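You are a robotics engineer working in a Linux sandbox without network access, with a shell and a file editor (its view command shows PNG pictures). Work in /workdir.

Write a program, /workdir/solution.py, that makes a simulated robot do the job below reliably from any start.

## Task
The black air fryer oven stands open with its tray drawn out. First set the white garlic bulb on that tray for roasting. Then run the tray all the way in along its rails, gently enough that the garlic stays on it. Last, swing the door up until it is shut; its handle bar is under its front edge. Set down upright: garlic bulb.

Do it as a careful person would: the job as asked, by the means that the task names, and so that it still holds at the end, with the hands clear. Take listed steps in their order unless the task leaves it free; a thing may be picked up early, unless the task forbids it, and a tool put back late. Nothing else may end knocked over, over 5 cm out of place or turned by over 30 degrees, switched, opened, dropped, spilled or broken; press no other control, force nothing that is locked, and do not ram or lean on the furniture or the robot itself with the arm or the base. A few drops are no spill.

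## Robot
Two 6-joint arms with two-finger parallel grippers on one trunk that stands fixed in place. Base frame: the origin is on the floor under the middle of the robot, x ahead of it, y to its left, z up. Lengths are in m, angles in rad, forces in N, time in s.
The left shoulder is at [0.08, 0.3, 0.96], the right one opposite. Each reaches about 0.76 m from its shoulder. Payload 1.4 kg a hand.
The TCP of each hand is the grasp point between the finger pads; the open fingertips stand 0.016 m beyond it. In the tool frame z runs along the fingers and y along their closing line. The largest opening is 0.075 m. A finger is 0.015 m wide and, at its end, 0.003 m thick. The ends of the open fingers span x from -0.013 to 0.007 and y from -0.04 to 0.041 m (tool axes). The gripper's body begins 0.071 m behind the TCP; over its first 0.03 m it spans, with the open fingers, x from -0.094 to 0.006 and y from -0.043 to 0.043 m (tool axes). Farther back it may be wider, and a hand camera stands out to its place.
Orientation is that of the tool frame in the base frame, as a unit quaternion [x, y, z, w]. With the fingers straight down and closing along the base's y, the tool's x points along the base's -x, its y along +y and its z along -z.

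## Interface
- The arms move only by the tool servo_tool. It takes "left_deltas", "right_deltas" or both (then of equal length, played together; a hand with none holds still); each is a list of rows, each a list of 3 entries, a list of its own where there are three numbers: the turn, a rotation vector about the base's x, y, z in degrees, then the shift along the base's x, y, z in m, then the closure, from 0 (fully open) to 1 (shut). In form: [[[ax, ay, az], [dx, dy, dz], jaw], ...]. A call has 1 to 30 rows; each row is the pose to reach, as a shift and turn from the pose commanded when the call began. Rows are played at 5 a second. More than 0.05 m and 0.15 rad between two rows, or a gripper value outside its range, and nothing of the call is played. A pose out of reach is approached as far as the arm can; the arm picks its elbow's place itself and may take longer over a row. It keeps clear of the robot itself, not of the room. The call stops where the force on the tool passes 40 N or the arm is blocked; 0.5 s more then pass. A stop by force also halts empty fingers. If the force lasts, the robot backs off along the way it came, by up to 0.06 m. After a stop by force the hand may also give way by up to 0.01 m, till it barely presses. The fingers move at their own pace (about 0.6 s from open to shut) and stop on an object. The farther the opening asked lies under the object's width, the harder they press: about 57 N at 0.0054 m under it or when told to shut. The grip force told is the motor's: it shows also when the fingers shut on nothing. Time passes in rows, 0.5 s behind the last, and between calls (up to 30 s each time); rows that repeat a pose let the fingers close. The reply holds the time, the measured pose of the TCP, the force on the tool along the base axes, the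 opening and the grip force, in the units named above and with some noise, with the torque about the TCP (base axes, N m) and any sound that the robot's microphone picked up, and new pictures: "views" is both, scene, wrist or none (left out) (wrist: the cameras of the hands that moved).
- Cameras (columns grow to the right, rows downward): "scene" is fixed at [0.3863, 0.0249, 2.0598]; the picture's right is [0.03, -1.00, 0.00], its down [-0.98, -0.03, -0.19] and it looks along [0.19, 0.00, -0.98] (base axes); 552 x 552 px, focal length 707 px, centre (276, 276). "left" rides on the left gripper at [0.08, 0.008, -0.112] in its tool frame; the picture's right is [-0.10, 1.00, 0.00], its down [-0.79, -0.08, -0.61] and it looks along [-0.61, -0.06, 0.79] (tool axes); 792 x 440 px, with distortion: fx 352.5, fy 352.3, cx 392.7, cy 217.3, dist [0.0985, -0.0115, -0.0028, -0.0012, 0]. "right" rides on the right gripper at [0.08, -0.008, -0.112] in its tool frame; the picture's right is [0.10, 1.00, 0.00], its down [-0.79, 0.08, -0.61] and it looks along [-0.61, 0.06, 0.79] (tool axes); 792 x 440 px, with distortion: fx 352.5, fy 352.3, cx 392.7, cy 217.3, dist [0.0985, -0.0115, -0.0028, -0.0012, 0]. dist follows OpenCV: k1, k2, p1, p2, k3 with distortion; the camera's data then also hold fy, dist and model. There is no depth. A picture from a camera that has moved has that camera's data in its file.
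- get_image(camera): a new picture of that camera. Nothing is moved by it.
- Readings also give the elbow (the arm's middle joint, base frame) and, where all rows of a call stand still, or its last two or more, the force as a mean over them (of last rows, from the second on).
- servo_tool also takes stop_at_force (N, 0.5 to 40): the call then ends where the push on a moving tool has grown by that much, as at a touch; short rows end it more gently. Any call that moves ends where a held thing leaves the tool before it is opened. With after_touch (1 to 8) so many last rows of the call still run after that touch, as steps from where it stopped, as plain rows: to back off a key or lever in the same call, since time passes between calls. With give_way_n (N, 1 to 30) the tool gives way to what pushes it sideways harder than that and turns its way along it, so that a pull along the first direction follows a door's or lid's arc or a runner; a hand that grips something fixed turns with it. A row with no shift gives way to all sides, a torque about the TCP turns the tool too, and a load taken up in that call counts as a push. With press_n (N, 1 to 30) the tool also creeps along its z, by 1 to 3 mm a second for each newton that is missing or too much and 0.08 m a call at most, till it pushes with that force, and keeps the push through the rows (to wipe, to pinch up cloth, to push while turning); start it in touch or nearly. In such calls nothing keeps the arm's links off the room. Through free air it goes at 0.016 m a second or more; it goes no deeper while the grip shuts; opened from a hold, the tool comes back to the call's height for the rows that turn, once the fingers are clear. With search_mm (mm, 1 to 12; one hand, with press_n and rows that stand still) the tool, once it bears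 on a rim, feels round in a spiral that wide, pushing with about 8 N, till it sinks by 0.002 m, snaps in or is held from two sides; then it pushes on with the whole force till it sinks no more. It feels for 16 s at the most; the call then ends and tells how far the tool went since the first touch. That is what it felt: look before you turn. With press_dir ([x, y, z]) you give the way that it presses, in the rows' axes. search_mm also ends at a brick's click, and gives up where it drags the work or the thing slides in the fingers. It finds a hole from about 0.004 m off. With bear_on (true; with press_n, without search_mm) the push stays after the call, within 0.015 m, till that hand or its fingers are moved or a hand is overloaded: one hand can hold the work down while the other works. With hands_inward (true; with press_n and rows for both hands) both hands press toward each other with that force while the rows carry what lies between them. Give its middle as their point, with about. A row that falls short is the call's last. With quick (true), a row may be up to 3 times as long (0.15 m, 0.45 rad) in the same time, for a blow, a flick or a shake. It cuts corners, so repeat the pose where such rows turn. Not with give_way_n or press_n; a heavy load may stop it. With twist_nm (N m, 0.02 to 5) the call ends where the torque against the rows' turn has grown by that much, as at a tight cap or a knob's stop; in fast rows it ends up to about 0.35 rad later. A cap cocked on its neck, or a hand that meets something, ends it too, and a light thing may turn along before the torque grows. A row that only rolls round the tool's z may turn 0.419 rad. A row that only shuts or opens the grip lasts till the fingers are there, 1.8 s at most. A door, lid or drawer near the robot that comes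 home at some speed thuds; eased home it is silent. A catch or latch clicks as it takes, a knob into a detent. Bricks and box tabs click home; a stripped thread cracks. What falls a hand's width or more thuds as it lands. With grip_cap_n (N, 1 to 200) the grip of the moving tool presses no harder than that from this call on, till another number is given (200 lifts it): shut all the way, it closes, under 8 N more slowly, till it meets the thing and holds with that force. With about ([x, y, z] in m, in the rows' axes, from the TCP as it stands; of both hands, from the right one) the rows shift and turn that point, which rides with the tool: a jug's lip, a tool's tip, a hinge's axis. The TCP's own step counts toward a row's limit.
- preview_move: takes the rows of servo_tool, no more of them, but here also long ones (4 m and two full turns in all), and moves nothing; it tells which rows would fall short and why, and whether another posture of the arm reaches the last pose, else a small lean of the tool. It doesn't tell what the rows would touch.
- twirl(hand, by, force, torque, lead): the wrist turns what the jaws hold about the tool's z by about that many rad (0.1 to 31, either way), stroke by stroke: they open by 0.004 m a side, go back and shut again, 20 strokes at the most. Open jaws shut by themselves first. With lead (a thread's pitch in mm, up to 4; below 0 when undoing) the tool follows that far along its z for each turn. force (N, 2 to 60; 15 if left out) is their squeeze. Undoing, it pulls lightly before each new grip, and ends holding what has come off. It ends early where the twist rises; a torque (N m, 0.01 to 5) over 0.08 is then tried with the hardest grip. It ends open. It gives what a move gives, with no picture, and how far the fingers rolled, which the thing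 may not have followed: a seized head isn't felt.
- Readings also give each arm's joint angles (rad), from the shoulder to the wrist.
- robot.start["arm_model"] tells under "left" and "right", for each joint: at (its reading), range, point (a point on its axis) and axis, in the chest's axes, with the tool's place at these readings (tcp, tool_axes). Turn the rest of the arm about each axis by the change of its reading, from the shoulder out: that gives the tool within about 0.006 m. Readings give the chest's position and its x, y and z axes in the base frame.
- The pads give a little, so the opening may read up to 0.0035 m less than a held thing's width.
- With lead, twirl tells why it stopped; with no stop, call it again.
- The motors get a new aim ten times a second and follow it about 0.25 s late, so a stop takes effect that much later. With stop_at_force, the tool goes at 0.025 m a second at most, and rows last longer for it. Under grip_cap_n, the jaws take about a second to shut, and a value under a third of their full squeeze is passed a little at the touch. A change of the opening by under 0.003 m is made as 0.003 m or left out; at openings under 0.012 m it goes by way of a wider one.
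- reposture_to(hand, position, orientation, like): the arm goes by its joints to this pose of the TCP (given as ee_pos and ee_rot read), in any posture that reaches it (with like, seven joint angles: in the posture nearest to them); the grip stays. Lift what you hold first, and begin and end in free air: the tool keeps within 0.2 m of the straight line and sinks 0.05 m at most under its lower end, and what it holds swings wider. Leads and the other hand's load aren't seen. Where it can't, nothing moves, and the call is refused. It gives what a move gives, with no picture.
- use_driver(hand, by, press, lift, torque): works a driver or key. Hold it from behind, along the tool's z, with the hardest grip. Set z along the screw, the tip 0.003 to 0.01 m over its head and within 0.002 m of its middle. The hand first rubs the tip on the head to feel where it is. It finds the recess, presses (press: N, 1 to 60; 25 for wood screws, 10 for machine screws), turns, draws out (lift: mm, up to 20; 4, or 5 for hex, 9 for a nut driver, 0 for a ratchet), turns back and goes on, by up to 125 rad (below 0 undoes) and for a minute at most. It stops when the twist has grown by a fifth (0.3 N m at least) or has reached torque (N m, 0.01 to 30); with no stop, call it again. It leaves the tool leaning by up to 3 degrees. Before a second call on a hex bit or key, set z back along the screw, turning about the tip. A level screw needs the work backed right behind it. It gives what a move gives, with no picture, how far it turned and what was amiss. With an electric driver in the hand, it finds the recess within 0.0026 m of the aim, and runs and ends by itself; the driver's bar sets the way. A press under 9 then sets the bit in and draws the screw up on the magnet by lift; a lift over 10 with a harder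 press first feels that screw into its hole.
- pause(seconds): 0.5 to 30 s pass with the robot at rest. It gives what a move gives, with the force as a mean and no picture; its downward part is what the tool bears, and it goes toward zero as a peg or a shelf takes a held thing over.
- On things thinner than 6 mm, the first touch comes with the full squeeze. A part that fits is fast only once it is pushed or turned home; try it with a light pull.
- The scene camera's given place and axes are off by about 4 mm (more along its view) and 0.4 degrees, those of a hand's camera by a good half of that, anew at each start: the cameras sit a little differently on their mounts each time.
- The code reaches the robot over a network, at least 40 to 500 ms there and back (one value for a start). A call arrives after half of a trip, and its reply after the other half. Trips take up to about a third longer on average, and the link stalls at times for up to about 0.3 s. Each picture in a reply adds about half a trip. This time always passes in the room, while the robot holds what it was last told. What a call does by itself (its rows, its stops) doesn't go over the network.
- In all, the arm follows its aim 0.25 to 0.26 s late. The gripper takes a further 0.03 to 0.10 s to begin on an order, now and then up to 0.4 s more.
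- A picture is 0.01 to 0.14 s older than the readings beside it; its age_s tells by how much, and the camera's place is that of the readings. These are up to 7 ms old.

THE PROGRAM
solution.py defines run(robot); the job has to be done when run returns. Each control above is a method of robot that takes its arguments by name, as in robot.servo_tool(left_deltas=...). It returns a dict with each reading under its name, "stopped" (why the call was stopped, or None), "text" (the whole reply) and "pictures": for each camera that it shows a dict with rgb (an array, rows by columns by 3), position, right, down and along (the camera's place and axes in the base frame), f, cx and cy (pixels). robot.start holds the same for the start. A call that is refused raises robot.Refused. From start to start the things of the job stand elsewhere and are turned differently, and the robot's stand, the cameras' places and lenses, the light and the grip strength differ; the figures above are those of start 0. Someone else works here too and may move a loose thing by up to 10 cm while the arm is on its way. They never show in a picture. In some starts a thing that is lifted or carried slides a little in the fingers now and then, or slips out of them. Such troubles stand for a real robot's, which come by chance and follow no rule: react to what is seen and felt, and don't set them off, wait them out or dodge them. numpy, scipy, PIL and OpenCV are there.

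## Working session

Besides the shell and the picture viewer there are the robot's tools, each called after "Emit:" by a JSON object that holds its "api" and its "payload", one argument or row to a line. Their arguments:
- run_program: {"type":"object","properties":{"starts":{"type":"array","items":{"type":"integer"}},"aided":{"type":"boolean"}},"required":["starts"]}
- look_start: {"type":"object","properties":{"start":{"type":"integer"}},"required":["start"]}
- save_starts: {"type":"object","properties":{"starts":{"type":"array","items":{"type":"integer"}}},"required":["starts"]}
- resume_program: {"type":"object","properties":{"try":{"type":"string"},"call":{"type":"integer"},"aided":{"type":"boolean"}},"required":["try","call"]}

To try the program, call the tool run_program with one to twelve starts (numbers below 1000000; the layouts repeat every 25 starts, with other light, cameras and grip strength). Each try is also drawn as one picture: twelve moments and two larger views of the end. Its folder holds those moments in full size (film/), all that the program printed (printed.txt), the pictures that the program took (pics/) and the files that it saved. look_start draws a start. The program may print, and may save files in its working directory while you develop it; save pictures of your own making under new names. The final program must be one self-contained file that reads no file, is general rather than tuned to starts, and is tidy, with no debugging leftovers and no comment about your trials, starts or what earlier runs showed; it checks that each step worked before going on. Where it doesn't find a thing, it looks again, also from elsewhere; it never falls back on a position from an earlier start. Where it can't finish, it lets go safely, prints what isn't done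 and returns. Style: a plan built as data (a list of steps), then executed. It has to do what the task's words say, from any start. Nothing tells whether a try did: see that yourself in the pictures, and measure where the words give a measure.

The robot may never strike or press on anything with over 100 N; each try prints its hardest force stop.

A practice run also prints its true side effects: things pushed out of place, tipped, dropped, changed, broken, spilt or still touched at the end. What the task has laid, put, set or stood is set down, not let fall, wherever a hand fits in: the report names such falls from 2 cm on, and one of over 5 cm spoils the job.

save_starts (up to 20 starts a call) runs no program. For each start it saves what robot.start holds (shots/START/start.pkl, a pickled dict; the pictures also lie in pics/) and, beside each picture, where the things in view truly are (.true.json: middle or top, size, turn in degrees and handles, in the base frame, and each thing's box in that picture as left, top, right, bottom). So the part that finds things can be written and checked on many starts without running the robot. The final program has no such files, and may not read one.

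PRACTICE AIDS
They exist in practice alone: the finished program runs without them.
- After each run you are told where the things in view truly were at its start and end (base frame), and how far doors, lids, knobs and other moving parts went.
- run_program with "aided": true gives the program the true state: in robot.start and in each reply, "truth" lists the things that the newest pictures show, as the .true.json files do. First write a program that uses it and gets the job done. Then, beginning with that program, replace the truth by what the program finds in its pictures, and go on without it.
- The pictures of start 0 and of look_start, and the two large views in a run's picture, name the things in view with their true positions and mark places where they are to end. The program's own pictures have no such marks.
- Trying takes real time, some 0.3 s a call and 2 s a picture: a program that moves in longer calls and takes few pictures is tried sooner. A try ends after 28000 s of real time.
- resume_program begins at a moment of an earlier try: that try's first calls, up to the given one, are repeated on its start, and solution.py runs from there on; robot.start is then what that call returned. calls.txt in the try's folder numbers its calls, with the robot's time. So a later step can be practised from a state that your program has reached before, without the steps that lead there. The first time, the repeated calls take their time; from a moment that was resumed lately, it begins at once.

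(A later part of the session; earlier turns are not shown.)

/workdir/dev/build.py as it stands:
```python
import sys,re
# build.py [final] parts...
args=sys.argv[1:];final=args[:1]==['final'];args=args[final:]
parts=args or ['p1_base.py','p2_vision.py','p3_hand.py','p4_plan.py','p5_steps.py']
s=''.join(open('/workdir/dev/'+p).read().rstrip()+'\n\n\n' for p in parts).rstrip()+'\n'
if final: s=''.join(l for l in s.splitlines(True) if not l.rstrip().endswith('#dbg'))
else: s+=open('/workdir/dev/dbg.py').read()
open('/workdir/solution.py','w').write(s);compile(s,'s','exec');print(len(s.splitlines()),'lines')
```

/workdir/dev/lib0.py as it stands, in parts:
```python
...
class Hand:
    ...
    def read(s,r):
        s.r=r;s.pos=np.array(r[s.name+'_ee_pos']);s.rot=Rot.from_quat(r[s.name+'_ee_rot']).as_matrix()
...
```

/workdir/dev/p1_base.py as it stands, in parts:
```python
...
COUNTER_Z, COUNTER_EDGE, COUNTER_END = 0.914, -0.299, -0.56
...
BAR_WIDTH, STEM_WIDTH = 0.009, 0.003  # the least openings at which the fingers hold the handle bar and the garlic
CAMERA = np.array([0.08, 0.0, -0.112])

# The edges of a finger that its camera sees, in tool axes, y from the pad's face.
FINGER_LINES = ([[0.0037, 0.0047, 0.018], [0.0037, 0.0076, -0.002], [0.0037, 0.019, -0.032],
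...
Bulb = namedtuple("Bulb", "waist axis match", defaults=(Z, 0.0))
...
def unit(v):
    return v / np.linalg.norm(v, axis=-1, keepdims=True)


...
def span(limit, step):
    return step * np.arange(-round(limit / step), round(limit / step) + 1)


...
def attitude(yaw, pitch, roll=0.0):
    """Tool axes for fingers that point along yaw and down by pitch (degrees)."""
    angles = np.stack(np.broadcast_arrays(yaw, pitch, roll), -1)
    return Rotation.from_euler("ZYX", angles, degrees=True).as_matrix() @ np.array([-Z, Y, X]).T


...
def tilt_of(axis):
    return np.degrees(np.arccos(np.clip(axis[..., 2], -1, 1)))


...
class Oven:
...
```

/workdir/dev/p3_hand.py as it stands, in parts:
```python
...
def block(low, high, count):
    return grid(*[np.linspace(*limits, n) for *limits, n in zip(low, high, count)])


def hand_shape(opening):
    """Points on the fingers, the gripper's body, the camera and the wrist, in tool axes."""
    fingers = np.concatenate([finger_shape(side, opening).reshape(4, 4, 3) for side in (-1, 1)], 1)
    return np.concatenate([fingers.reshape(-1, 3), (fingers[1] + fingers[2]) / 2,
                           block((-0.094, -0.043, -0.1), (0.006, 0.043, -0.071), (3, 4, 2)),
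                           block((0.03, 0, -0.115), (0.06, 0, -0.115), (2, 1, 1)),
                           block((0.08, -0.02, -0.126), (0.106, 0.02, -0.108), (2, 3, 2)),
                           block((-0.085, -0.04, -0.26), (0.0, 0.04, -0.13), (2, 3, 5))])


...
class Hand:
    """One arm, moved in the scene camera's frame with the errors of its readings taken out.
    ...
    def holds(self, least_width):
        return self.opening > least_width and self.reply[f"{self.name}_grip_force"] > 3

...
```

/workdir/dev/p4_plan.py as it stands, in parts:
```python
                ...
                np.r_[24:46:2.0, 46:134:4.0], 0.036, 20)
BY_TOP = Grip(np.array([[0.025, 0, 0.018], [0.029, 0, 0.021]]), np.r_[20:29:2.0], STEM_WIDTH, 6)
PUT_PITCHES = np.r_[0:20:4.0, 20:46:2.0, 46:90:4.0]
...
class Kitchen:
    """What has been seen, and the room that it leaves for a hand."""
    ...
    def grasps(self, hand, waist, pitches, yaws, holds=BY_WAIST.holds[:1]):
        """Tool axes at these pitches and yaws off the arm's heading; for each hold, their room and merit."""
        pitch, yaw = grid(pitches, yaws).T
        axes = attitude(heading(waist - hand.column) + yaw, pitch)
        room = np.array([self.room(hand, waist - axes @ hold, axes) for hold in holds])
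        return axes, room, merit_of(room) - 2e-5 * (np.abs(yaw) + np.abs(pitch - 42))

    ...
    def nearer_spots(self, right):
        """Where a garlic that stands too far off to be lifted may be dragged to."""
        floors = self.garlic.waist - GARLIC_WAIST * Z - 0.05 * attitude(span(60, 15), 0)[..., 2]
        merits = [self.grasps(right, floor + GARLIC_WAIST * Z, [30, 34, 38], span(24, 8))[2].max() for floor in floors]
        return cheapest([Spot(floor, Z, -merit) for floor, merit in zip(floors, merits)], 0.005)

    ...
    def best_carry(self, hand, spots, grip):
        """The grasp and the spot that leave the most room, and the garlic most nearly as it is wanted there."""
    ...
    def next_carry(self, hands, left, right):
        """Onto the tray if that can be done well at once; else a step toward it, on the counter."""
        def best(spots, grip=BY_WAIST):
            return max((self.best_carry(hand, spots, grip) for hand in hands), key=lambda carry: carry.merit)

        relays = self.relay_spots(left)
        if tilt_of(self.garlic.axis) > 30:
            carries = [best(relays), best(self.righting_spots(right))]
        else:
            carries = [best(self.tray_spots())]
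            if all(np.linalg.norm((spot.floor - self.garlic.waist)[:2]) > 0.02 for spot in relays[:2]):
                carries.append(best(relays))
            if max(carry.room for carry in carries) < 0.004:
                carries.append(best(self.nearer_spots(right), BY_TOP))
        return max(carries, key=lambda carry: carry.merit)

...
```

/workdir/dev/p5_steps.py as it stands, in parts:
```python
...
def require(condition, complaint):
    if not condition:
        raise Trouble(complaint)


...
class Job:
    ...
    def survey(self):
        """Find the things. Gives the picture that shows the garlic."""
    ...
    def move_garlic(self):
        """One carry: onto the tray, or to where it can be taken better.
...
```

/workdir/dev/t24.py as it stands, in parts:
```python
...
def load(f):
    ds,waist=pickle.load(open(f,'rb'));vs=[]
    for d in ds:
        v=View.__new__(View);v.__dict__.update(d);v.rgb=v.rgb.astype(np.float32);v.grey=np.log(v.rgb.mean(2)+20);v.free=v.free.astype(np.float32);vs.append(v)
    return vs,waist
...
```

Emit:
{"api": "run_program", "payload": {
  "starts": [6,31],
  "aided": true
}}

```text
start 6: the program crashed; ended at 108 s after 71 calls; force stops 0; side effects: none; picture: runs/045_start6/film.png
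truly, at the start (base frame, m): garlic bulb middle [0.703, -0.177, 0.943], turned 38.0 degrees; air fryer oven tray top [0.745, 0.12, 0.993], turned -90.0 degrees; air fryer oven tray middle [0.745, 0.12, 0.993], slid to 0.17 (shut 0.0, open 0.17); air fryer oven door middle [0.642, 0.12, 0.948], turned to 81.8 degrees (shut 0.0, open 88.0); fruit tartlet middle [0.53, 0.35, 0.933]; fruit tartlet middle [0.55, 0.45, 0.933]; snack tray middle [0.585, 0.38, 0.925], turned -176.0 degrees; fruit tartlet middle [0.6, 0.38, 0.933]; fruit tartlet middle [0.63, 0.301, 0.932]; hulled strawberry middle [0.742, -0.33, 0.932], turned -180.0 degrees; fruit tartlet middle [0.63, 0.46, 0.933]; can drawer middle [0.744, -0.16, 0.746], slid to 0.0 (shut 0.0, open 0.432)
truly, at the end (base frame, m): garlic bulb middle [0.703, -0.177, 0.943], turned 38.0 degrees; air fryer oven tray top [0.745, 0.12, 0.993], turned -90.0 degrees; air fryer oven tray middle [0.745, 0.12, 0.993], slid to 0.17 (shut 0.0, open 0.17); air fryer oven door middle [0.642, 0.12, 0.948], turned to 81.8 degrees (shut 0.0, open 88.0); hulled strawberry middle [0.742, -0.33, 0.932], turned -180.0 degrees; fruit tartlet middle [0.53, 0.35, 0.933]; fruit tartlet middle [0.55, 0.45, 0.933]; snack tray middle [0.585, 0.38, 0.925], turned -176.0 degrees; can drawer middle [0.744, -0.16, 0.746], slid to 0.0 (shut 0.0, open 0.432); fruit tartlet middle [0.6, 0.38, 0.933]; fruit tartlet middle [0.63, 0.301, 0.932]; fruit tartlet middle [0.63, 0.46, 0.933]; air fryer oven middle [0.925, 0.12, 1.109], turned -90.0 degrees
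truly, parts that move: air fryer oven tray slides from 0 (shut) to 170 (open) mm: 170 at the start, 170 to 170 on the way, 170 at the end; air fryer oven door turns from 0 (shut) to 88 (open) degrees: 81.8 at the start, 81.8 to 81.8 on the way, 81.8 at the end; can drawer slides from 0 (shut) to 432 (open) mm: 0 at the start, 0 to 0 on the way, 0 at the end; air fryer oven dial turns from 0 (shut) to 270 (open) degrees: 0 at the start, 0 to 0 on the way, 0 at the end
7 tcp 37.4 model -6.3 pitch 27.7 lag -7.9 Fz 2.4
28 14 cam 15.5 tcp 34.2 model -9.5 pitch 27.7 lag -7.7 Fz 1.3
28 15 cam 12.4 tcp 31.1 model -12.6 pitch 27.7 lag -7.5 Fz 1.8
28 16 cam 11.8 tcp 30.8 model -13.3 pitch 27.6 lag -10.2 Fz 4.3
28 17 cam 11.8 tcp 30.8 model -13.3 pitch 27.6 lag -13.2 Fz 5.0
garlic seen off by [ 0.9  0.3 -0.7] 0.5643610748873685
18 0 cam 51.7 tcp 90.8 model 25.8 pitch 19.0 lag 5.4 Fz 0.7
18 1 cam 50.2 tcp 90.3 model 24.3 pitch 18.6 lag 3.0 Fz 0.3
18 2 cam 50.6 tcp 91.2 model 24.6 pitch 18.4 lag -0.9 Fz 1.1
18 3 cam 49.1 tcp 90.1 model 23.1 pitch 18.2 lag -2.8 Fz 2.3
18 4 cam 47.5 tcp 88.4 model 21.4 pitch 18.2 lag -4.1 Fz 0.9
18 5 cam 45.7 tcp 87.3 model 19.7 pitch 18.0 lag -5.9 Fz 0.8
18 6 cam 43.9 tcp 85.8 model 17.8 pitch 17.8 lag -7.4 Fz 1.7
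18 7 cam 41.0 tcp 82.8 model 15.0 pitch 17.9 lag -7.3 Fz 1.8
18 8 cam 38.1 tcp 80.0 model 12.0 pitch 17.8 lag -7.5 Fz 1.2
18 9 cam 34.6 tcp 76.6 model 8.6 pitch 17.8 lag -7.0 Fz 1.7
18 10 cam 31.9 tcp 73.9 model 5.9 pitch 17.8 lag -7.2 Fz 1.2
18 11 cam 29.7 tcp 71.6 model 3.6 pitch 17.8 lag -7.9 Fz 3.2
18 12 cam 26.2 tcp 68.2 model 0.2 pitch 17.8 lag -7.4 Fz 1.8
18 13 cam 23.5 tcp 65.4 model -2.5 pitch 17.8 lag -7.6 Fz 2.2
18 14 cam 19.7 tcp 61.6 model -6.4 pitch 17.8 lag -6.7 Fz 2.0
18 15 cam 18.1 tcp 60.4 model -8.0 pitch 17.6 lag -8.4 Fz 2.4
18 16 cam 16.5 tcp 58.9 model -9.5 pitch 17.6 lag -9.9 Fz 3.9
18 17 cam 16.5 tcp 58.9 model -9.5 pitch 17.6 lag -12.9 Fz 5.9
garlic seen off by [-2.2  0.2 -1. ] 0.5647996527528235
Traceback (most recent call last):
  File "solution.py", line 1464, in run
    _run(spy)
    ~~~~^^^^^
  File "solution.py", line 1398, in run
    job.sight_garlic(hand, job.view_garlic(hand), 0.02)
    ~~~~~~~~~~~~~~~~^^^^^^^^^^^^^^^^^^^^^^^^^^^^^^^^^^^
  File "solution.py", line 1100, in sight_garlic
    require_sight(hand, seen.match > 0.2 + 4 * reach and np.linalg.norm(seen.waist - garlic.waist) < reach + 0.008,
    ~~~~~~~~~~~~~^^^^^^^^^^^^^^^^^^^^^^^^^^^^^^^^^^^^^^^^^^^^^^^^^^^^^^^^^^^^^^^^^^^^^^^^^^^^^^^^^^^^^^^^^^^^^^^^^^
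  File "solution.py", line 1009, in require_sight
    raise Trouble(complaint)
<run_path>.Trouble: the garlic is not where it was

start 31: the program crashed; ended at 108 s after 71 calls; force stops 0; side effects: none; picture: runs/045_start31/film.png
truly, at the start (base frame, m): garlic bulb middle [0.703, -0.177, 0.943], turned 38.0 degrees; air fryer oven tray top [0.745, 0.12, 0.993], turned -90.0 degrees; air fryer oven tray middle [0.745, 0.12, 0.993], slid to 0.17 (shut 0.0, open 0.17); air fryer oven door middle [0.642, 0.12, 0.948], turned to 81.8 degrees (shut 0.0, open 88.0); fruit tartlet middle [0.53, 0.35, 0.933]; fruit tartlet middle [0.55, 0.45, 0.933]; snack tray middle [0.585, 0.38, 0.925], turned -176.0 degrees; fruit tartlet middle [0.6, 0.38, 0.933]; fruit tartlet middle [0.63, 0.301, 0.932]; hulled strawberry middle [0.742, -0.33, 0.932], turned -180.0 degrees; fruit tartlet middle [0.63, 0.46, 0.933]; can drawer middle [0.744, -0.16, 0.746], slid to 0.0 (shut 0.0, open 0.432)
truly, at the end (base frame, m): garlic bulb middle [0.703, -0.177, 0.943], turned 38.0 degrees; air fryer oven tray top [0.745, 0.12, 0.993], turned -90.0 degrees; air fryer oven tray middle [0.745, 0.12, 0.993], slid to 0.17 (shut 0.0, open 0.17); air fryer oven door middle [0.642, 0.12, 0.948], turned to 81.8 degrees (shut 0.0, open 88.0); hulled strawberry middle [0.742, -0.33, 0.932], turned -180.0 degrees; fruit tartlet middle [0.53, 0.35, 0.933]; fruit tartlet middle [0.55, 0.45, 0.933]; snack tray middle [0.585, 0.38, 0.925], turned -176.0 degrees; can drawer middle [0.744, -0.16, 0.746], slid to 0.0 (shut 0.0, open 0.432); fruit tartlet middle [0.6, 0.38, 0.933]; fruit tartlet middle [0.63, 0.301, 0.932]; fruit tartlet middle [0.63, 0.46, 0.933]; air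 fryer oven middle [0.925, 0.12, 1.109], turned -90.0 degrees
truly, parts that move: air fryer oven tray slides from 0 (shut) to 170 (open) mm: 170 at the start, 170 to 170 on the way, 170 at the end; air fryer oven door turns from 0 (shut) to 88 (open) degrees: 81.8 at the start, 81.8 to 81.8 on the way, 81.8 at the end; can drawer slides from 0 (shut) to 432 (open) mm: 0 at the start, 0 to 0 on the way, 0 at the end; air fryer oven dial turns from 0 (shut) to 270 (open) degrees: 0 at the start, 0 to 0 on the way, 0 at the end
 tcp 35.1 model -8.4 pitch 27.8 lag -6.9 Fz 1.5
28 14 cam 15.0 tcp 33.4 model -10.0 pitch 27.8 lag -8.2 Fz 2.2
28 15 cam 11.7 tcp 30.4 model -13.3 pitch 27.7 lag -8.2 Fz 3.2
28 16 cam 11.4 tcp 30.2 model -13.6 pitch 27.7 lag -10.9 Fz 5.1
28 17 cam 11.3 tcp 30.1 model -13.7 pitch 27.7 lag -13.8 Fz 6.4
garlic seen off by [ 1.1  0.2 -0.3] 0.5748250388391332
18 0 cam 52.0 tcp 91.0 model 26.1 pitch 19.1 lag 6.2 Fz 0.9
18 1 cam 50.1 tcp 89.6 model 24.2 pitch 18.9 lag 4.7 Fz 0.2
18 2 cam 47.8 tcp 87.5 model 21.9 pitch 18.8 lag 3.8 Fz 0.0
18 3 cam 47.6 tcp 87.9 model 21.6 pitch 18.5 lag 0.4 Fz 2.7
18 4 cam 46.0 tcp 86.9 model 20.0 pitch 18.2 lag -1.6 Fz 1.8
18 5 cam 44.7 tcp 86.1 model 18.7 pitch 18.1 lag -3.7 Fz 1.9
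18 6 cam 42.8 tcp 84.5 model 16.8 pitch 17.9 lag -5.1 Fz 2.1
18 7 cam 41.7 tcp 84.0 model 15.7 pitch 17.6 lag -7.6 Fz 2.5
18 8 cam 38.8 tcp 80.8 model 12.8 pitch 17.8 lag -7.3 Fz 2.2
18 9 cam 35.8 tcp 78.1 model 9.8 pitch 17.6 lag -7.6 Fz 2.1
18 10 cam 32.7 tcp 75.0 model 6.6 pitch 17.6 lag -7.4 Fz 3.7
18 11 cam 29.4 tcp 71.7 model 3.4 pitch 17.6 lag -7.1 Fz 2.1
18 12 cam 26.9 tcp 69.1 model 0.8 pitch 17.6 lag -7.5 Fz 2.7
18 13 cam 24.3 tcp 66.3 model -1.7 pitch 17.8 lag -7.6 Fz 1.6
18 14 cam 21.3 tcp 63.5 model -4.7 pitch 17.6 lag -7.8 Fz 0.8
18 15 cam 18.3 tcp 60.6 model -7.7 pitch 17.6 lag -7.8 Fz 2.0
18 16 cam 15.2 tcp 57.5 model -10.8 pitch 17.7 lag -7.6 Fz 2.8
18 17 cam 15.6 tcp 58.5 model -10.4 pitch 17.4 lag -11.6 Fz 4.4
garlic seen off by [-5.1 -2.  -1.3] 0.6096871308456188
Traceback (most recent call last):
  File "solution.py", line 1464, in run
    _run(spy)
    ~~~~^^^^^
  File "solution.py", line 1398, in run
    job.sight_garlic(hand, job.view_garlic(hand), 0.02)
    ~~~~~~~~~~~~~~~~^^^^^^^^^^^^^^^^^^^^^^^^^^^^^^^^^^^
  File "solution.py", line 1100, in sight_garlic
    require_sight(hand, seen.match > 0.2 + 4 * reach and np.linalg.norm(seen.waist - garlic.waist) < reach + 0.008,
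    ~~~~~~~~~~~~~^^^^^^^^^^^^^^^^^^^^^^^^^^^^^^^^^^^^^^^^^^^^^^^^^^^^^^^^^^^^^^^^^^^^^^^^^^^^^^^^^^^^^^^^^^^^^^^^^^
  File "solution.py", line 1009, in require_sight
    raise Trouble(complaint)
<run_path>.Trouble: the garlic is not where it was
```

```bash
cd /workdir; cp dev/final_v1.py solution.py; for d in runs/045*; do echo == $d; awk '!/^[0-9]+ [0-4] cam/' $d/printed.txt; done
```

```text
== runs/045_start31
28 5 cam 36.6 tcp 53.3 model 11.8 pitch 28.6 lag -1.4 Fz 1.6
28 6 cam 35.2 tcp 52.7 model 10.3 pitch 28.2 lag -3.8 Fz 2.4
28 7 cam 33.1 tcp 51.0 model 8.2 pitch 28.1 lag -5.0 Fz 1.8
28 8 cam 31.3 tcp 49.2 model 6.4 pitch 28.1 lag -6.2 Fz 1.8
28 9 cam 29.7 tcp 48.4 model 4.7 pitch 27.7 lag -8.4 Fz 1.3
28 10 cam 27.3 tcp 46.0 model 2.3 pitch 27.7 lag -9.0 Fz 1.5
28 11 cam 23.5 tcp 42.0 model -1.5 pitch 27.8 lag -7.9 Fz 1.9
28 12 cam 19.9 tcp 38.3 model -5.1 pitch 27.8 lag -7.2 Fz 2.4
28 13 cam 16.6 tcp 35.1 model -8.4 pitch 27.8 lag -6.9 Fz 1.5
28 14 cam 15.0 tcp 33.4 model -10.0 pitch 27.8 lag -8.2 Fz 2.2
28 15 cam 11.7 tcp 30.4 model -13.3 pitch 27.7 lag -8.2 Fz 3.2
28 16 cam 11.4 tcp 30.2 model -13.6 pitch 27.7 lag -10.9 Fz 5.1
28 17 cam 11.3 tcp 30.1 model -13.7 pitch 27.7 lag -13.8 Fz 6.4
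garlic seen off by [ 1.1  0.2 -0.3] 0.5748250388391332
18 5 cam 44.7 tcp 86.1 model 18.7 pitch 18.1 lag -3.7 Fz 1.9
18 6 cam 42.8 tcp 84.5 model 16.8 pitch 17.9 lag -5.1 Fz 2.1
18 7 cam 41.7 tcp 84.0 model 15.7 pitch 17.6 lag -7.6 Fz 2.5
18 8 cam 38.8 tcp 80.8 model 12.8 pitch 17.8 lag -7.3 Fz 2.2
18 9 cam 35.8 tcp 78.1 model 9.8 pitch 17.6 lag -7.6 Fz 2.1
18 10 cam 32.7 tcp 75.0 model 6.6 pitch 17.6 lag -7.4 Fz 3.7
18 11 cam 29.4 tcp 71.7 model 3.4 pitch 17.6 lag -7.1 Fz 2.1
18 12 cam 26.9 tcp 69.1 model 0.8 pitch 17.6 lag -7.5 Fz 2.7
18 13 cam 24.3 tcp 66.3 model -1.7 pitch 17.8 lag -7.6 Fz 1.6
18 14 cam 21.3 tcp 63.5 model -4.7 pitch 17.6 lag -7.8 Fz 0.8
18 15 cam 18.3 tcp 60.6 model -7.7 pitch 17.6 lag -7.8 Fz 2.0
18 16 cam 15.2 tcp 57.5 model -10.8 pitch 17.7 lag -7.6 Fz 2.8
18 17 cam 15.6 tcp 58.5 model -10.4 pitch 17.4 lag -11.6 Fz 4.4
garlic seen off by [-5.1 -2.  -1.3] 0.6096871308456188
Traceback (most recent call last):
  File "solution.py", line 1464, in run
    _run(spy)
    ~~~~^^^^^
  File "solution.py", line 1398, in run
    job.sight_garlic(hand, job.view_garlic(hand), 0.02)
    ~~~~~~~~~~~~~~~~^^^^^^^^^^^^^^^^^^^^^^^^^^^^^^^^^^^
  File "solution.py", line 1100, in sight_garlic
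    require_sight(hand, seen.match > 0.2 + 4 * reach and np.linalg.norm(seen.waist - garlic.waist) < reach + 0.008,
    ~~~~~~~~~~~~~^^^^^^^^^^^^^^^^^^^^^^^^^^^^^^^^^^^^^^^^^^^^^^^^^^^^^^^^^^^^^^^^^^^^^^^^^^^^^^^^^^^^^^^^^^^^^^^^^^
  File "solution.py", line 1009, in require_sight
    raise Trouble(complaint)
<run_path>.Trouble: the garlic is not where it was
== runs/045_start6
28 5 cam 40.1 tcp 58.2 model 15.1 pitch 28.0 lag -5.0 Fz 1.5
28 6 cam 39.5 tcp 58.0 model 14.5 pitch 27.8 lag -7.8 Fz 0.9
28 7 cam 36.3 tcp 55.3 model 11.2 pitch 27.6 lag -8.1 Fz 2.6
28 8 cam 32.9 tcp 51.3 model 7.9 pitch 27.8 lag -7.1 Fz 0.9
28 9 cam 30.7 tcp 49.8 model 5.7 pitch 27.6 lag -8.5 Fz 2.0
28 10 cam 27.6 tcp 46.3 model 2.6 pitch 27.7 lag -7.9 Fz 1.8
28 11 cam 24.6 tcp 43.3 model -0.4 pitch 27.7 lag -7.9 Fz 1.4
28 12 cam 21.1 tcp 39.9 model -3.8 pitch 27.7 lag -7.4 Fz 1.7
28 13 cam 18.7 tcp 37.4 model -6.3 pitch 27.7 lag -7.9 Fz 2.4
28 14 cam 15.5 tcp 34.2 model -9.5 pitch 27.7 lag -7.7 Fz 1.3
28 15 cam 12.4 tcp 31.1 model -12.6 pitch 27.7 lag -7.5 Fz 1.8
28 16 cam 11.8 tcp 30.8 model -13.3 pitch 27.6 lag -10.2 Fz 4.3
28 17 cam 11.8 tcp 30.8 model -13.3 pitch 27.6 lag -13.2 Fz 5.0
garlic seen off by [ 0.9  0.3 -0.7] 0.5643610748873685
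18 5 cam 45.7 tcp 87.3 model 19.7 pitch 18.0 lag -5.9 Fz 0.8
18 6 cam 43.9 tcp 85.8 model 17.8 pitch 17.8 lag -7.4 Fz 1.7
18 7 cam 41.0 tcp 82.8 model 15.0 pitch 17.9 lag -7.3 Fz 1.8
18 8 cam 38.1 tcp 80.0 model 12.0 pitch 17.8 lag -7.5 Fz 1.2
18 9 cam 34.6 tcp 76.6 model 8.6 pitch 17.8 lag -7.0 Fz 1.7
18 10 cam 31.9 tcp 73.9 model 5.9 pitch 17.8 lag -7.2 Fz 1.2
18 11 cam 29.7 tcp 71.6 model 3.6 pitch 17.8 lag -7.9 Fz 3.2
18 12 cam 26.2 tcp 68.2 model 0.2 pitch 17.8 lag -7.4 Fz 1.8
18 13 cam 23.5 tcp 65.4 model -2.5 pitch 17.8 lag -7.6 Fz 2.2
18 14 cam 19.7 tcp 61.6 model -6.4 pitch 17.8 lag -6.7 Fz 2.0
18 15 cam 18.1 tcp 60.4 model -8.0 pitch 17.6 lag -8.4 Fz 2.4
18 16 cam 16.5 tcp 58.9 model -9.5 pitch 17.6 lag -9.9 Fz 3.9
18 17 cam 16.5 tcp 58.9 model -9.5 pitch 17.6 lag -12.9 Fz 5.9
garlic seen off by [-2.2  0.2 -1. ] 0.5647996527528235
Traceback (most recent call last):
  File "solution.py", line 1464, in run
    _run(spy)
    ~~~~^^^^^
  File "solution.py", line 1398, in run
    job.sight_garlic(hand, job.view_garlic(hand), 0.02)
    ~~~~~~~~~~~~~~~~^^^^^^^^^^^^^^^^^^^^^^^^^^^^^^^^^^^
  File "solution.py", line 1100, in sight_garlic
    require_sight(hand, seen.match > 0.2 + 4 * reach and np.linalg.norm(seen.waist - garlic.waist) < reach + 0.008,
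    ~~~~~~~~~~~~~^^^^^^^^^^^^^^^^^^^^^^^^^^^^^^^^^^^^^^^^^^^^^^^^^^^^^^^^^^^^^^^^^^^^^^^^^^^^^^^^^^^^^^^^^^^^^^^^^^
  File "solution.py", line 1009, in require_sight
    raise Trouble(complaint)
<run_path>.Trouble: the garlic is not where it was
```

```bash
cd /workdir/dev; cp p3_hand.py p3_v6.py; cat > t36.py <<'E'
import pickle,sys,time
def note(*a): pass
exec(''.join(open('/workdir/dev/'+p).read()+'\n' for p in ['p1_base.py','p2_vision.py','p3_v6.py','p4_plan.py']))
class R: start=pickle.load(open('../runs/033_start70/log.pkl','rb'))[0][2]
l,r=Hand(R,'left'),Hand(R,'right')
k=Kitchen(Oven(np.array([0.773,.17,COUNTER_Z])),None,[])
old=hand_shape
def new(opening):
    s=old(opening).copy()
    s[66:78]=[[x,y,z] for x,z in ((0.08,-0.126),(0.08,-0.108),(0.095,-0.111),(0.109,-0.129)) for y in (-0.02,0,0.02)]
    return s
print(old(.075)[64:79])
for p in (17.6,27.7): print(p,[(f(.075)@attitude(0,p).T)[:,2].min().round(4) for f in (old,new)])
H=np.array([[-.002,0,.005],[.003,0,.008],[.006,0,.011],[.008,0,.014],[.025,0,.018],[.029,0,.021]])
P=np.r_[16:46:1.0]
for name,f in (('old',old),('new',new)):
    hand_shape=f;print(name)
    for x in np.arange(0.73,0.815,0.01):
        ax,room,_=k.grasps(r,np.array([x,-0.3,0.935]),P,[0.],H)
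        print(round(x-0.08,3),' '.join(f"{1000*q.max():5.1f}@{P[q.argmax()]:.0f}" for q in room))
E
python3 t36.py
```

```text
[[ 0.03   0.    -0.115]
 [ 0.06   0.    -0.115]
 [ 0.08  -0.02  -0.126]
 [ 0.08  -0.02  -0.108]
 [ 0.08   0.    -0.126]
 [ 0.08   0.    -0.108]
 [ 0.08   0.02  -0.126]
 [ 0.08   0.02  -0.108]
 [ 0.106 -0.02  -0.126]
 [ 0.106 -0.02  -0.108]
 [ 0.106  0.    -0.126]
 [ 0.106  0.    -0.108]
 [ 0.106  0.02  -0.126]
 [ 0.106  0.02  -0.108]
 [-0.085 -0.04  -0.26 ]]
17.6 [np.float64(-0.0684), np.float64(-0.0649)]
27.7 [np.float64(-0.0436), np.float64(-0.0365)]
old
0.65   8.2@37   9.3@36  11.7@35  14.0@34  14.0@28  14.0@26
0.66   4.3@36   6.5@34   7.9@33  10.9@33  14.0@28  14.0@26
0.67   0.7@34   3.8@33   5.3@32   7.0@32  12.0@27  14.0@26
0.68  -2.0@33   0.2@32   2.6@31   3.1@30   9.4@26  11.7@25
0.69  -5.3@32  -3.9@31  -1.4@30   0.4@29   6.3@25   8.8@24
0.7  -9.6@31  -6.8@29  -5.4@28  -2.4@28   2.3@24   4.9@23
0.71 -12.7@29  -9.8@28  -8.1@27  -6.5@27  -0.9@22   1.3@21
0.72 -15.8@28 -14.1@27 -11.5@26 -10.3@25  -3.5@21  -1.2@20
0.73 -15.7@25 -16.2@25 -15.8@25 -12.9@24  -7.6@20  -5.0@19
new
0.65  12.9@35  14.0@34  14.0@33  14.0@31  14.0@26  14.0@24
0.66   9.6@34  10.9@33  13.4@32  14.0@31  14.0@26  14.0@24
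0.67   5.5@33   6.9@32   9.4@31  11.0@30  14.0@26  14.0@24
0.68   1.4@32   3.7@30   5.4@30   8.0@29  13.0@25  14.0@24
0.69  -2.1@30   0.7@29   1.8@28   4.4@28   9.1@24  11.6@23
0.7  -5.1@29  -3.0@28  -1.2@27   0.2@27   5.0@23   7.6@22
0.71  -9.0@28  -7.3@27  -4.7@26  -4.0@26   1.3@21   3.5@21
0.72 -13.4@27 -11.2@25  -9.0@25  -7.1@24  -1.7@20   0.2@19
0.73 -15.7@25 -14.1@24 -13.1@23 -10.3@23  -5.2@19  -2.7@18
```

```bash
cd /workdir/dev; python3 - <<'E'
def sub(f,a,b):
    s=open(f).read(); assert s.count(a)==1,(f,a); open(f,'w').write(s.replace(a,b))
sub('p3_hand.py','''                           block((0.08, -0.02, -0.126), (0.106, 0.02, -0.108), (2, 3, 2)),
''','''                           [[x, y, z] for x, z in CAMERA_CORNERS for y in span(0.02, 0.02)],
''')
sub('p1_base.py','CAMERA = np.array([0.08, 0.0, -0.112])\n','''CAMERA = np.array([0.08, 0.0, -0.112])
CAMERA_CORNERS = (0.08, -0.126), (0.08, -0.108), (0.095, -0.111), (0.109, -0.129)  # of its housing: tool x and z
''')
sub('p4_plan.py','if max(carry.room for carry in carries) < 0.004:','if max(carry.room for carry in carries) < -0.002:')
sub('p4_plan.py','np.r_[20:29:2.0], STEM_WIDTH, 6)','np.r_[18:27:2.0], STEM_WIDTH, 3)')
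sub('p3_hand.py','_grip_force"] > 3','_grip_force"] > 1')
E
cat > e11.py <<'E'
def forced(self, hands, left, right):
    out = unit((self.garlic.waist - right.column) * [1, 1, 0])
    require(tilt_of(self.garlic.axis) < 30, 'tipped')
    c = self.best_carry(right, self.nearer_spots(right), BY_TOP)
    return c._replace(goal=Bulb(self.garlic.waist - 0.03 * out))
Kitchen.next_carry = forced


def run(robot):
    job = Job(robot)
    for i in range(4):
        try:
            job.move_garlic()
            print(i, 'ok')
        except Trouble as t:
            print(i, t); note('TROUBLE', t)
    job.survey()
E
python3 build.py p1_base.py p2_vision.py p3_hand.py p4_plan.py p5_steps.py e11.py
```

```text
1452 lines
```

Emit:
{"api": "run_program", "payload": {
  "starts": [22,23,69,44],
  "aided": true
}}

```text
start 22: the program ran to its end; ended at 190 s after 94 calls; force stops 0; side effects: none; picture: runs/046_start22/film.png
truly, at the start (base frame, m): garlic bulb middle [0.707, -0.277, 0.943], turned -102.0 degrees; air fryer oven tray top [0.745, 0.17, 0.993], turned -90.0 degrees; air fryer oven tray middle [0.745, 0.17, 0.993], slid to 0.17 (shut 0.0, open 0.17); air fryer oven door middle [0.642, 0.17, 0.948], turned to 81.8 degrees (shut 0.0, open 88.0); hulled strawberry middle [0.625, -0.315, 0.932], turned -180.0 degrees; fruit tartlet middle [0.53, 0.4, 0.933]; snack tray middle [0.585, 0.43, 0.925], turned -176.0 degrees; fruit tartlet middle [0.6, 0.43, 0.933]; fruit tartlet middle [0.63, 0.351, 0.932]; can drawer middle [0.744, -0.11, 0.746], slid to 0.0 (shut 0.0, open 0.432)
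truly, at the end (base frame, m): garlic bulb middle [0.634, -0.287, 0.943], turned -101.0 degrees; air fryer oven tray top [0.745, 0.17, 0.993], turned -90.0 degrees; air fryer oven tray middle [0.745, 0.17, 0.993], slid to 0.17 (shut 0.0, open 0.17); air fryer oven door middle [0.642, 0.17, 0.948], turned to 81.8 degrees (shut 0.0, open 88.0); fruit tartlet middle [0.53, 0.4, 0.933]; hulled strawberry middle [0.615, -0.321, 0.932], turned -166.0 degrees; snack tray middle [0.585, 0.43, 0.925], turned -176.0 degrees; fruit tartlet middle [0.63, 0.351, 0.932]; fruit tartlet middle [0.6, 0.43, 0.933]
truly, parts that move: air fryer oven tray slides from 0 (shut) to 170 (open) mm: 170 at the start, 170 to 170 on the way, 170 at the end; air fryer oven door turns from 0 (shut) to 88 (open) degrees: 81.8 at the start, 81.8 to 81.8 on the way, 81.8 at the end; can drawer slides from 0 (shut) to 432 (open) mm: 0 at the start, 0 to 0 on the way, 0 at the end
0 ok
1 the fingers have no good hold of the garlic
2 ok
3 ok

start 23: the program ran to its end; ended at 171 s after 85 calls; force stops 0; side effects: none; picture: runs/046_start23/film.png
truly, at the start (base frame, m): garlic bulb middle [0.715, -0.194, 0.943], turned -52.0 degrees; air fryer oven tray top [0.745, 0.17, 0.993], turned -90.0 degrees; air fryer oven tray middle [0.745, 0.17, 0.993], slid to 0.17 (shut 0.0, open 0.17); air fryer oven door middle [0.642, 0.17, 0.948], turned to 81.8 degrees (shut 0.0, open 88.0); fruit tartlet middle [0.53, 0.4, 0.933]; snack tray middle [0.585, 0.43, 0.925], turned -176.0 degrees; hulled strawberry middle [0.703, -0.28, 0.932], turned 180.0 degrees; fruit tartlet middle [0.55, 0.5, 0.933]; fruit tartlet middle [0.6, 0.43, 0.933]; fruit tartlet middle [0.63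, 0.351, 0.932]; fruit tartlet middle [0.63, 0.51, 0.933]; can drawer middle [0.744, -0.11, 0.746], slid to 0.0 (shut 0.0, open 0.432)
truly, at the end (base frame, m): garlic bulb middle [0.71, -0.261, 0.943], turned -42.0 degrees; air fryer oven tray top [0.745, 0.17, 0.993], turned -90.0 degrees; air fryer oven tray middle [0.745, 0.17, 0.993], slid to 0.17 (shut 0.0, open 0.17); air fryer oven door middle [0.642, 0.17, 0.948], turned to 81.8 degrees (shut 0.0, open 88.0); fruit tartlet middle [0.53, 0.4, 0.933]; snack tray middle [0.585, 0.43, 0.925], turned -176.0 degrees; fruit tartlet middle [0.63, 0.351, 0.932]; fruit tartlet middle [0.6, 0.43, 0.933]; fruit tartlet middle [0.55, 0.5, 0.933]; hulled strawberry middle [0.684, -0.291, 0.932], turned -160.0 degrees; fruit tartlet middle [0.63, 0.51, 0.933]
truly, parts that move: air fryer oven tray slides from 0 (shut) to 170 (open) mm: 170 at the start, 170 to 170 on the way, 170 at the end; air fryer oven door turns from 0 (shut) to 88 (open) degrees: 81.8 at the start, 81.8 to 81.8 on the way, 81.8 at the end; can drawer slides from 0 (shut) to 432 (open) mm: 0 at the start, 0 to 0 on the way, 0 at the end
0 the garlic is not where it was
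1 ok
2 ok
3 the fingers have no good hold of the garlic

start 69: the program ran to its end; ended at 221 s after 96 calls; force stops 0; side effects: none; picture: runs/046_start69/film.png
truly, at the start (base frame, m): garlic bulb middle [0.745, -0.131, 0.943], turned -63.0 degrees; air fryer oven tray top [0.745, 0.17, 0.993], turned -90.0 degrees; air fryer oven tray middle [0.745, 0.17, 0.993], slid to 0.17 (shut 0.0, open 0.17); air fryer oven door middle [0.642, 0.17, 0.948], turned to 81.8 degrees (shut 0.0, open 88.0); fruit tartlet middle [0.53, 0.4, 0.933]; hulled strawberry middle [0.625, -0.198, 0.932], turned -180.0 degrees; snack tray middle [0.585, 0.43, 0.925], turned -176.0 degrees; fruit tartlet middle [0.55, 0.5, 0.933]; fruit tartlet middle [0.6, 0.43, 0.933]; fruit tartlet middle [0.63, 0.351, 0.932]; fruit tartlet middle [0.63, 0.51, 0.933]; can drawer middle [0.744, -0.11, 0.746], slid to 0.0 (shut 0.0, open 0.432)
truly, at the end (base frame, m): garlic bulb middle [0.68, -0.146, 0.943], turned -76.0 degrees; air fryer oven tray top [0.745, 0.17, 0.993], turned -90.0 degrees; air fryer oven tray middle [0.745, 0.17, 0.993], slid to 0.17 (shut 0.0, open 0.17); air fryer oven door middle [0.642, 0.17, 0.948], turned to 81.8 degrees (shut 0.0, open 88.0); fruit tartlet middle [0.53, 0.4, 0.933]; hulled strawberry middle [0.625, -0.198, 0.932], turned -180.0 degrees; snack tray middle [0.585, 0.43, 0.925], turned -176.0 degrees; fruit tartlet middle [0.63, 0.351, 0.932]; fruit tartlet middle [0.6, 0.43, 0.933]; fruit tartlet middle [0.55, 0.5, 0.933]; fruit tartlet middle [0.63, 0.51, 0.933]
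truly, parts that move: air fryer oven tray slides from 0 (shut) to 170 (open) mm: 170 at the start, 170 to 170 on the way, 170 at the end; air fryer oven door turns from 0 (shut) to 88 (open) degrees: 81.8 at the start, 81.8 to 81.8 on the way, 81.8 at the end; can drawer slides from 0 (shut) to 432 (open) mm: 0 at the start, 0 to 0 on the way, 0 at the end
0 ok
1 ok
2 ok
3 ok

start 44: the program ran to its end; ended at 222 s after 94 calls; force stops 0; side effects: none; picture: runs/046_start44/film.png
truly, at the start (base frame, m): garlic bulb middle [0.745, -0.131, 0.943], turned -63.0 degrees; air fryer oven tray top [0.745, 0.17, 0.993], turned -90.0 degrees; air fryer oven tray middle [0.745, 0.17, 0.993], slid to 0.17 (shut 0.0, open 0.17); air fryer oven door middle [0.642, 0.17, 0.948], turned to 81.8 degrees (shut 0.0, open 88.0); fruit tartlet middle [0.53, 0.4, 0.933]; hulled strawberry middle [0.625, -0.198, 0.932], turned -180.0 degrees; snack tray middle [0.585, 0.43, 0.925], turned -176.0 degrees; fruit tartlet middle [0.55, 0.5, 0.933]; fruit tartlet middle [0.6, 0.43, 0.933]; fruit tartlet middle [0.63, 0.351, 0.932]; fruit tartlet middle [0.63, 0.51, 0.933]; can drawer middle [0.744, -0.11, 0.746], slid to 0.0 (shut 0.0, open 0.432)
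truly, at the end (base frame, m): garlic bulb middle [0.656, -0.158, 0.943], turned -80.0 degrees; air fryer oven tray top [0.745, 0.17, 0.993], turned -90.0 degrees; air fryer oven tray middle [0.745, 0.17, 0.993], slid to 0.17 (shut 0.0, open 0.17); air fryer oven door middle [0.642, 0.17, 0.948], turned to 81.8 degrees (shut 0.0, open 88.0); fruit tartlet middle [0.53, 0.4, 0.933]; hulled strawberry middle [0.625, -0.198, 0.932], turned -180.0 degrees; snack tray middle [0.585, 0.43, 0.925], turned -176.0 degrees; fruit tartlet middle [0.63, 0.351, 0.932]; fruit tartlet middle [0.6, 0.43, 0.933]; fruit tartlet middle [0.55, 0.5, 0.933]; fruit tartlet middle [0.63, 0.51, 0.933]
truly, parts that move: air fryer oven tray slides from 0 (shut) to 170 (open) mm: 170 at the start, 170 to 170 on the way, 170 at the end; air fryer oven door turns from 0 (shut) to 88 (open) degrees: 81.8 at the start, 81.8 to 81.8 on the way, 81.8 at the end; can drawer slides from 0 (shut) to 432 (open) mm: 0 at the start, 0 to 0 on the way, 0 at the end
0 ok
1 ok
2 ok
3 ok
```

```bash
cd /workdir; cp dev/final_v1.py solution.py; for d in runs/046*; do echo == $d; grep -E "^\[[0-9]+\] (survey|grasp|gripped|dragged|TROUBLE)|j1.00" $d/notes.txt | sed 's/(array.*np.float64([-0-9.]*))//; s/F\[[^]]*\]//' | cut -c1-110; done
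```

```text
== runs/046_start22
[3] survey  [ 708.2 -273.7  935. ] 0.676 [([0.707, -0.277, 0.943], 0)]
[12] grasp [25.1  0.9 17.4]
    c13 r t26.2 n1 d[0. 0. 0.] j1.00 -> [ 712.4 -280.4  959.2]  w0.0184 g3.9  
    c14 r t27.8 n5 d[0. 0. 0.] j1.00 -> [ 712.4 -280.4  959.2]  w0.0184 g3.8  
[14] gripped [30.9  0.  16.6] 0.018
    c15 r t29.4 n5 d[-30.   -1.2   0. ] j1.00 -> [ 688.7 -281.4  959.2]  w0.018 g2.1  
[15] dragged [ 5.7 -1.4 -0.7] 0.018 [ 2.4 23.4 -0.2]
[21] survey  [ 685.4 -278.1  935. ] 0.699 [([0.684, -0.281, 0.943], 0)]
[36] grasp [25.7 -0.8 18.5]
    c37 r t76.7 n1 d[0. 0. 0.] j1.00 -> [ 690.7 -283.7  962.2]  w0.0138 g1.9  
    c38 r t78.3 n5 d[0. 0. 0.] j1.00 -> [ 691.5 -283.3  963. ]  w0.0105 g6.0  
[38] gripped [36.1 -0.  15.1] 0.011
[42] TROUBLE the fingers have no good hold of the garlic
[44] survey  [ 686.  -279.9  935. ] 0.686 [([0.684, -0.283, 0.943], 0)]
[59] grasp [23.4  0.1 17.5]
    c60 r t124.5 n1 d[0. 0. 0.] j1.00 -> [ 691.4 -285.7  960.3]  w0.0155 g4.7  
    c61 r t126.1 n5 d[0. 0. 0.] j1.00 -> [ 691.5 -285.2  960.3]  w0.0151 g2.7  
[61] gripped [32.3  0.  14.8] 0.015
    c62 r t127.8 n5 d[-30.  -1.   0.] j1.00 -> [ 666.9 -285.4  960.5]  w0.015 g1.4  
[62] dragged [ 5.1  0.6 -0.4] 0.015 [-5.9 23.7  0.2]
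[68] survey  [ 662.1 -282.2  935. ] 0.713 [([0.661, -0.286, 0.943], 0)]
[85] grasp [22.4 -0.1 16.6]
    c86 r t176.3 n1 d[0. 0. 0.] j1.00 -> [ 667.7 -284.4  953.6]  w0.0252 g2.9  
    c87 r t178.0 n5 d[0. 0. 0.] j1.00 -> [ 667.7 -284.5  953.4]  w0.025 g2.6  
[87] gripped [26.1 -0.  15.3] 0.025
    c88 r t180.5 n5 d[-30.   -0.9   0. ] j1.00 -> [ 643.7 -285.6  958. ]  w0.0151 g9.2  
[88] dragged [6.1 0.1 4.2] 0.015 [ 1.3 23.4 -0. ]
[94] survey  [ 636.1 -283.4  935. ] 0.618 [([0.634, -0.287, 0.943], 0)]
== runs/046_start23
[3] survey  [ 712.3 -202.4  935. ] 0.69 [([0.715, -0.194, 0.943], 0)]
[10] TROUBLE the garlic is not where it was
[12] survey  [ 761.2 -271.1  935. ] 0.661 [([0.764, -0.263, 0.943], 0)]
[29] grasp [21.5 -1.3 15.2]
    c30 r t61.5 n1 d[0. 0. 0.] j1.00 -> [ 761.1 -258.7  951.6]  w0.0368 g4.1  
    c31 r t63.1 n5 d[0. 0. 0.] j1.00 -> [ 761.1 -258.7  951.6]  w0.0368 g4.3  
[31] gripped [20.8 -0.  15.5] 0.037
    c32 r t64.9 n6 d[-30.   -1.2   0. ] j1.00 -> [ 735.8 -259.6  954.4]  w0.0368 g4.1  
[32] dragged [3.6 1.9 2.3] 0.037 [ 2.3 22.8 -0.1]
[38] survey  [ 735.  -271.4  935. ] 0.572 [([0.738, -0.263, 0.943], 0)]
[53] grasp [25.4 -1.2 17.7]
    c54 r t109.5 n1 d[0. 0. 0.] j1.00 -> [ 743.4 -258.3  960.5]  w0.0214 g1.9  
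    c55 r t111.1 n5 d[0. 0. 0.] j1.00 -> [ 745.  -258.7  962.8]  w0.016 g1.5  
[55] gripped [33.9 -0.  13.9] 0.016
    c56 r t113.2 n5 d[-30.   -1.3   0. ] j1.00 -> [ 720.2 -259.9  966.4]  w0.009 g1.8  
[56] dragged [4.8 0.4 3. ] 0.009 [10.4 22.4 -0.2]
[62] survey  [ 708.2 -270.7  935. ] 0.543 [([0.711, -0.263, 0.943], 0)]
[77] grasp [23.7 -1.2 18.2]
    c78 r t160.0 n1 d[0. 0. 0.] j1.00 -> [ 721.4 -257.1  965.6]  w0.0083 g2.0  
    c79 r t161.6 n5 d[0. 0. 0.] j1.00 -> [ 721.4 -257.1  965.6]  w0.0083 g1.6  
[79] gripped [36.3 -0.  15.2] 0.008
[83] TROUBLE the fingers have no good hold of the garlic
[85] survey  [ 708.2 -269.5  935. ] 0.544 [([0.71, -0.261, 0.943], 0)]
== runs/046_start44
[3] survey  [ 737.8 -143.8  935. ] 0.701 [([0.745, -0.131, 0.943], 0)]
[11] grasp [29.1  1.5 22. ]
    c12 r t27.8 n1 d[0. 0. 0.] j1.00 -> [ 737.2 -126.7  986.8]  w0.0168 g2.1  
    c13 r t29.6 n5 d[0. 0. 0.] j1.00 -> [ 738.7 -126.4  990.3]  w0.0097 g6.2  
[13] gripped [35.1  0.  20.2] 0.01
    c14 r t31.4 n5 d[-29.2  -6.7   0. ] j1.00 -> [ 713.1 -132.3  990.9]  w0.0094 g2.8  
[14] dragged [6.  0.4 1.5] 0.009 [ 5.  21.9  0.1]
[21] survey  [ 713.2 -148.7  935. ] 0.702 [([0.72, -0.137, 0.943], 0)]
[37] grasp [24.3  0.2 17.6]
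    c38 r t92.0 n1 d[0. 0. 0.] j1.00 -> [ 714.1 -134.1  979.9]  w0.0246 g3.3  
    c39 r t93.8 n5 d[0. 0. 0.] j1.00 -> [ 714.2 -134.1  980. ]  w0.0246 g2.4  
[39] gripped [24.9  0.  18.1] 0.025
    c40 r t96.0 n5 d[-29.2  -6.8   0. ] j1.00 -> [ 692.  -138.6  983.1]  w0.0191 g5.0  
[40] dragged [9.1 2.9 3.9] 0.019 [ 5.5 24.1  0.2]
[46] survey  [ 691.1 -155.2  935. ] 0.701 [([0.698, -0.143, 0.943], 0)]
[61] grasp [24.5  0.5 18.5]
    c62 r t149.3 n1 d[0. 0. 0.] j1.00 -> [ 694.5 -140.9  979.2]  w0.0246 g2.6  
    c63 r t151.1 n5 d[0. 0. 0.] j1.00 -> [ 694.5 -140.9  979.2]  w0.0246 g2.3  
[63] gripped [25.6  0.  17.7] 0.025
    c64 r t153.6 n6 d[-29.2  -6.7   0. ] j1.00 -> [ 673.3 -145.7  982.6]  w0.0203 g2.3  
[64] dragged [9.7 2.6 4. ] 0.02 [20.6 24.5 -0.1]
[70] survey  [ 672.6 -162.9  935. ] 0.673 [([0.679, -0.151, 0.943], 0)]
[85] grasp [23.5 -0.6 16.5]
    c86 r t206.5 n1 d[0. 0. 0.] j1.00 -> [ 678.4 -146.8  982.4]  w0.0175 g6.2  
    c87 r t208.3 n5 d[0. 0. 0.] j1.00 -> [ 678.3 -147.2  982.3]  w0.0168 g4.1  
[87] gripped [29.8 -0.  15.1] 0.017
    c88 r t210.2 n5 d[-29.3  -6.5   0. ] j1.00 -> [ 654.2 -153.3  983.3]  w0.0164 g3.0  
[88] dragged [6.  2.3 1.6] 0.016 [12.7 24.1  0.2]
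[94] survey  [ 649.2 -170.1  935. ] 0.704 [([0.656, -0.158, 0.943], 0)]
== runs/046_start69
[3] survey  [ 742.4 -131.1  935. ] 0.659 [([0.745, -0.131, 0.943], 0)]
[11] grasp [26.  -0.7 18. ]
    c12 r t26.8 n1 d[0. 0. 0.] j1.00 -> [ 741.9 -124.1  984.2]  w0.0173 g5.5  
    c13 r t28.5 n5 d[0. 0. 0.] j1.00 -> [ 741.8 -125.1  989.2]  w0.0093 g1.8  
[13] gripped [33.8  0.  16. ] 0.009
    c14 r t30.7 n6 d[-29.1  -7.2   0. ] j1.00 -> [ 723.3 -130.2  997.2]  w0.0 g39.7 stopped in row 6 (right ha
[15] dragged [14.   2.7  8.7] 0.0 [ 5.9 21.9  0.3]
[21] survey  [ 725.7 -131.5  935. ] 0.673 [([0.729, -0.132, 0.943], 0)]
[36] grasp [24.5 -0.2 18.5]
    c37 r t84.6 n1 d[0. 0. 0.] j1.00 -> [ 723.6 -129.5  985. ]  w0.016 g1.3  
    c38 r t86.3 n5 d[0. 0. 0.] j1.00 -> [ 725.4 -128.8  988.8]  w0.0093 g2.4  
[38] gripped [33.3  0.  16.3] 0.009
    c39 r t88.9 n6 d[-29.1  -7.4   0. ] j1.00 -> [ 702.2 -135.   995.2]  w0.0 g39.7 stopped in row 6 (right ha
[40] dragged [8.7 2.1 7.4] 0.0 [ 6.9 22.4  0.5]
[46] survey  [ 701.6 -138.9  935. ] 0.694 [([0.703, -0.139, 0.943], 0)]
[61] grasp [23.6 -0.4 17.2]
    c62 r t143.9 n1 d[0. 0. 0.] j1.00 -> [ 700.  -132.7  984.3]  w0.0157 g1.6  
    c63 r t145.7 n5 d[0. 0. 0.] j1.00 -> [ 700.8 -132.8  985.2]  w0.0131 g2.0  
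[63] gripped [31.3 -0.  15.6] 0.013
    c64 r t148.6 n6 d[-29.1  -7.3   0. ] j1.00 -> [ 680.5 -138.5  994.8]  w0.0 g0.2 stopped in row 6 (right ha
[65] dragged [11.8  2.8 10.3] 0.0 [22.  21.6 -0.8]
[71] survey  [ 677.9 -145.   935. ] 0.692 [([0.68, -0.145, 0.943], 0)]
[86] grasp [24.9 -0.3 17.6]
    c87 r t202.4 n1 d[0. 0. 0.] j1.00 -> [ 676.6 -141.6  985.9]  w0.0147 g1.6  
    c88 r t204.2 n5 d[0. 0. 0.] j1.00 -> [ 677.2 -141.6  986.7]  w0.0122 g2.0  
[88] gripped [32.2  0.  16.1] 0.012
    c89 r t207.0 n6 d[-29.1  -7.3   0. ] j1.00 -> [ 656.3 -146.8  995. ]  w0.0003 g0.0 stopped in row 6 (right
[90] dragged [10.9  2.5  9. ] 0.0 [14.  22.3 -0. ]
[96] survey  [ 677.6 -145.7  935. ] 0.694 [([0.68, -0.146, 0.943], 0)]
```

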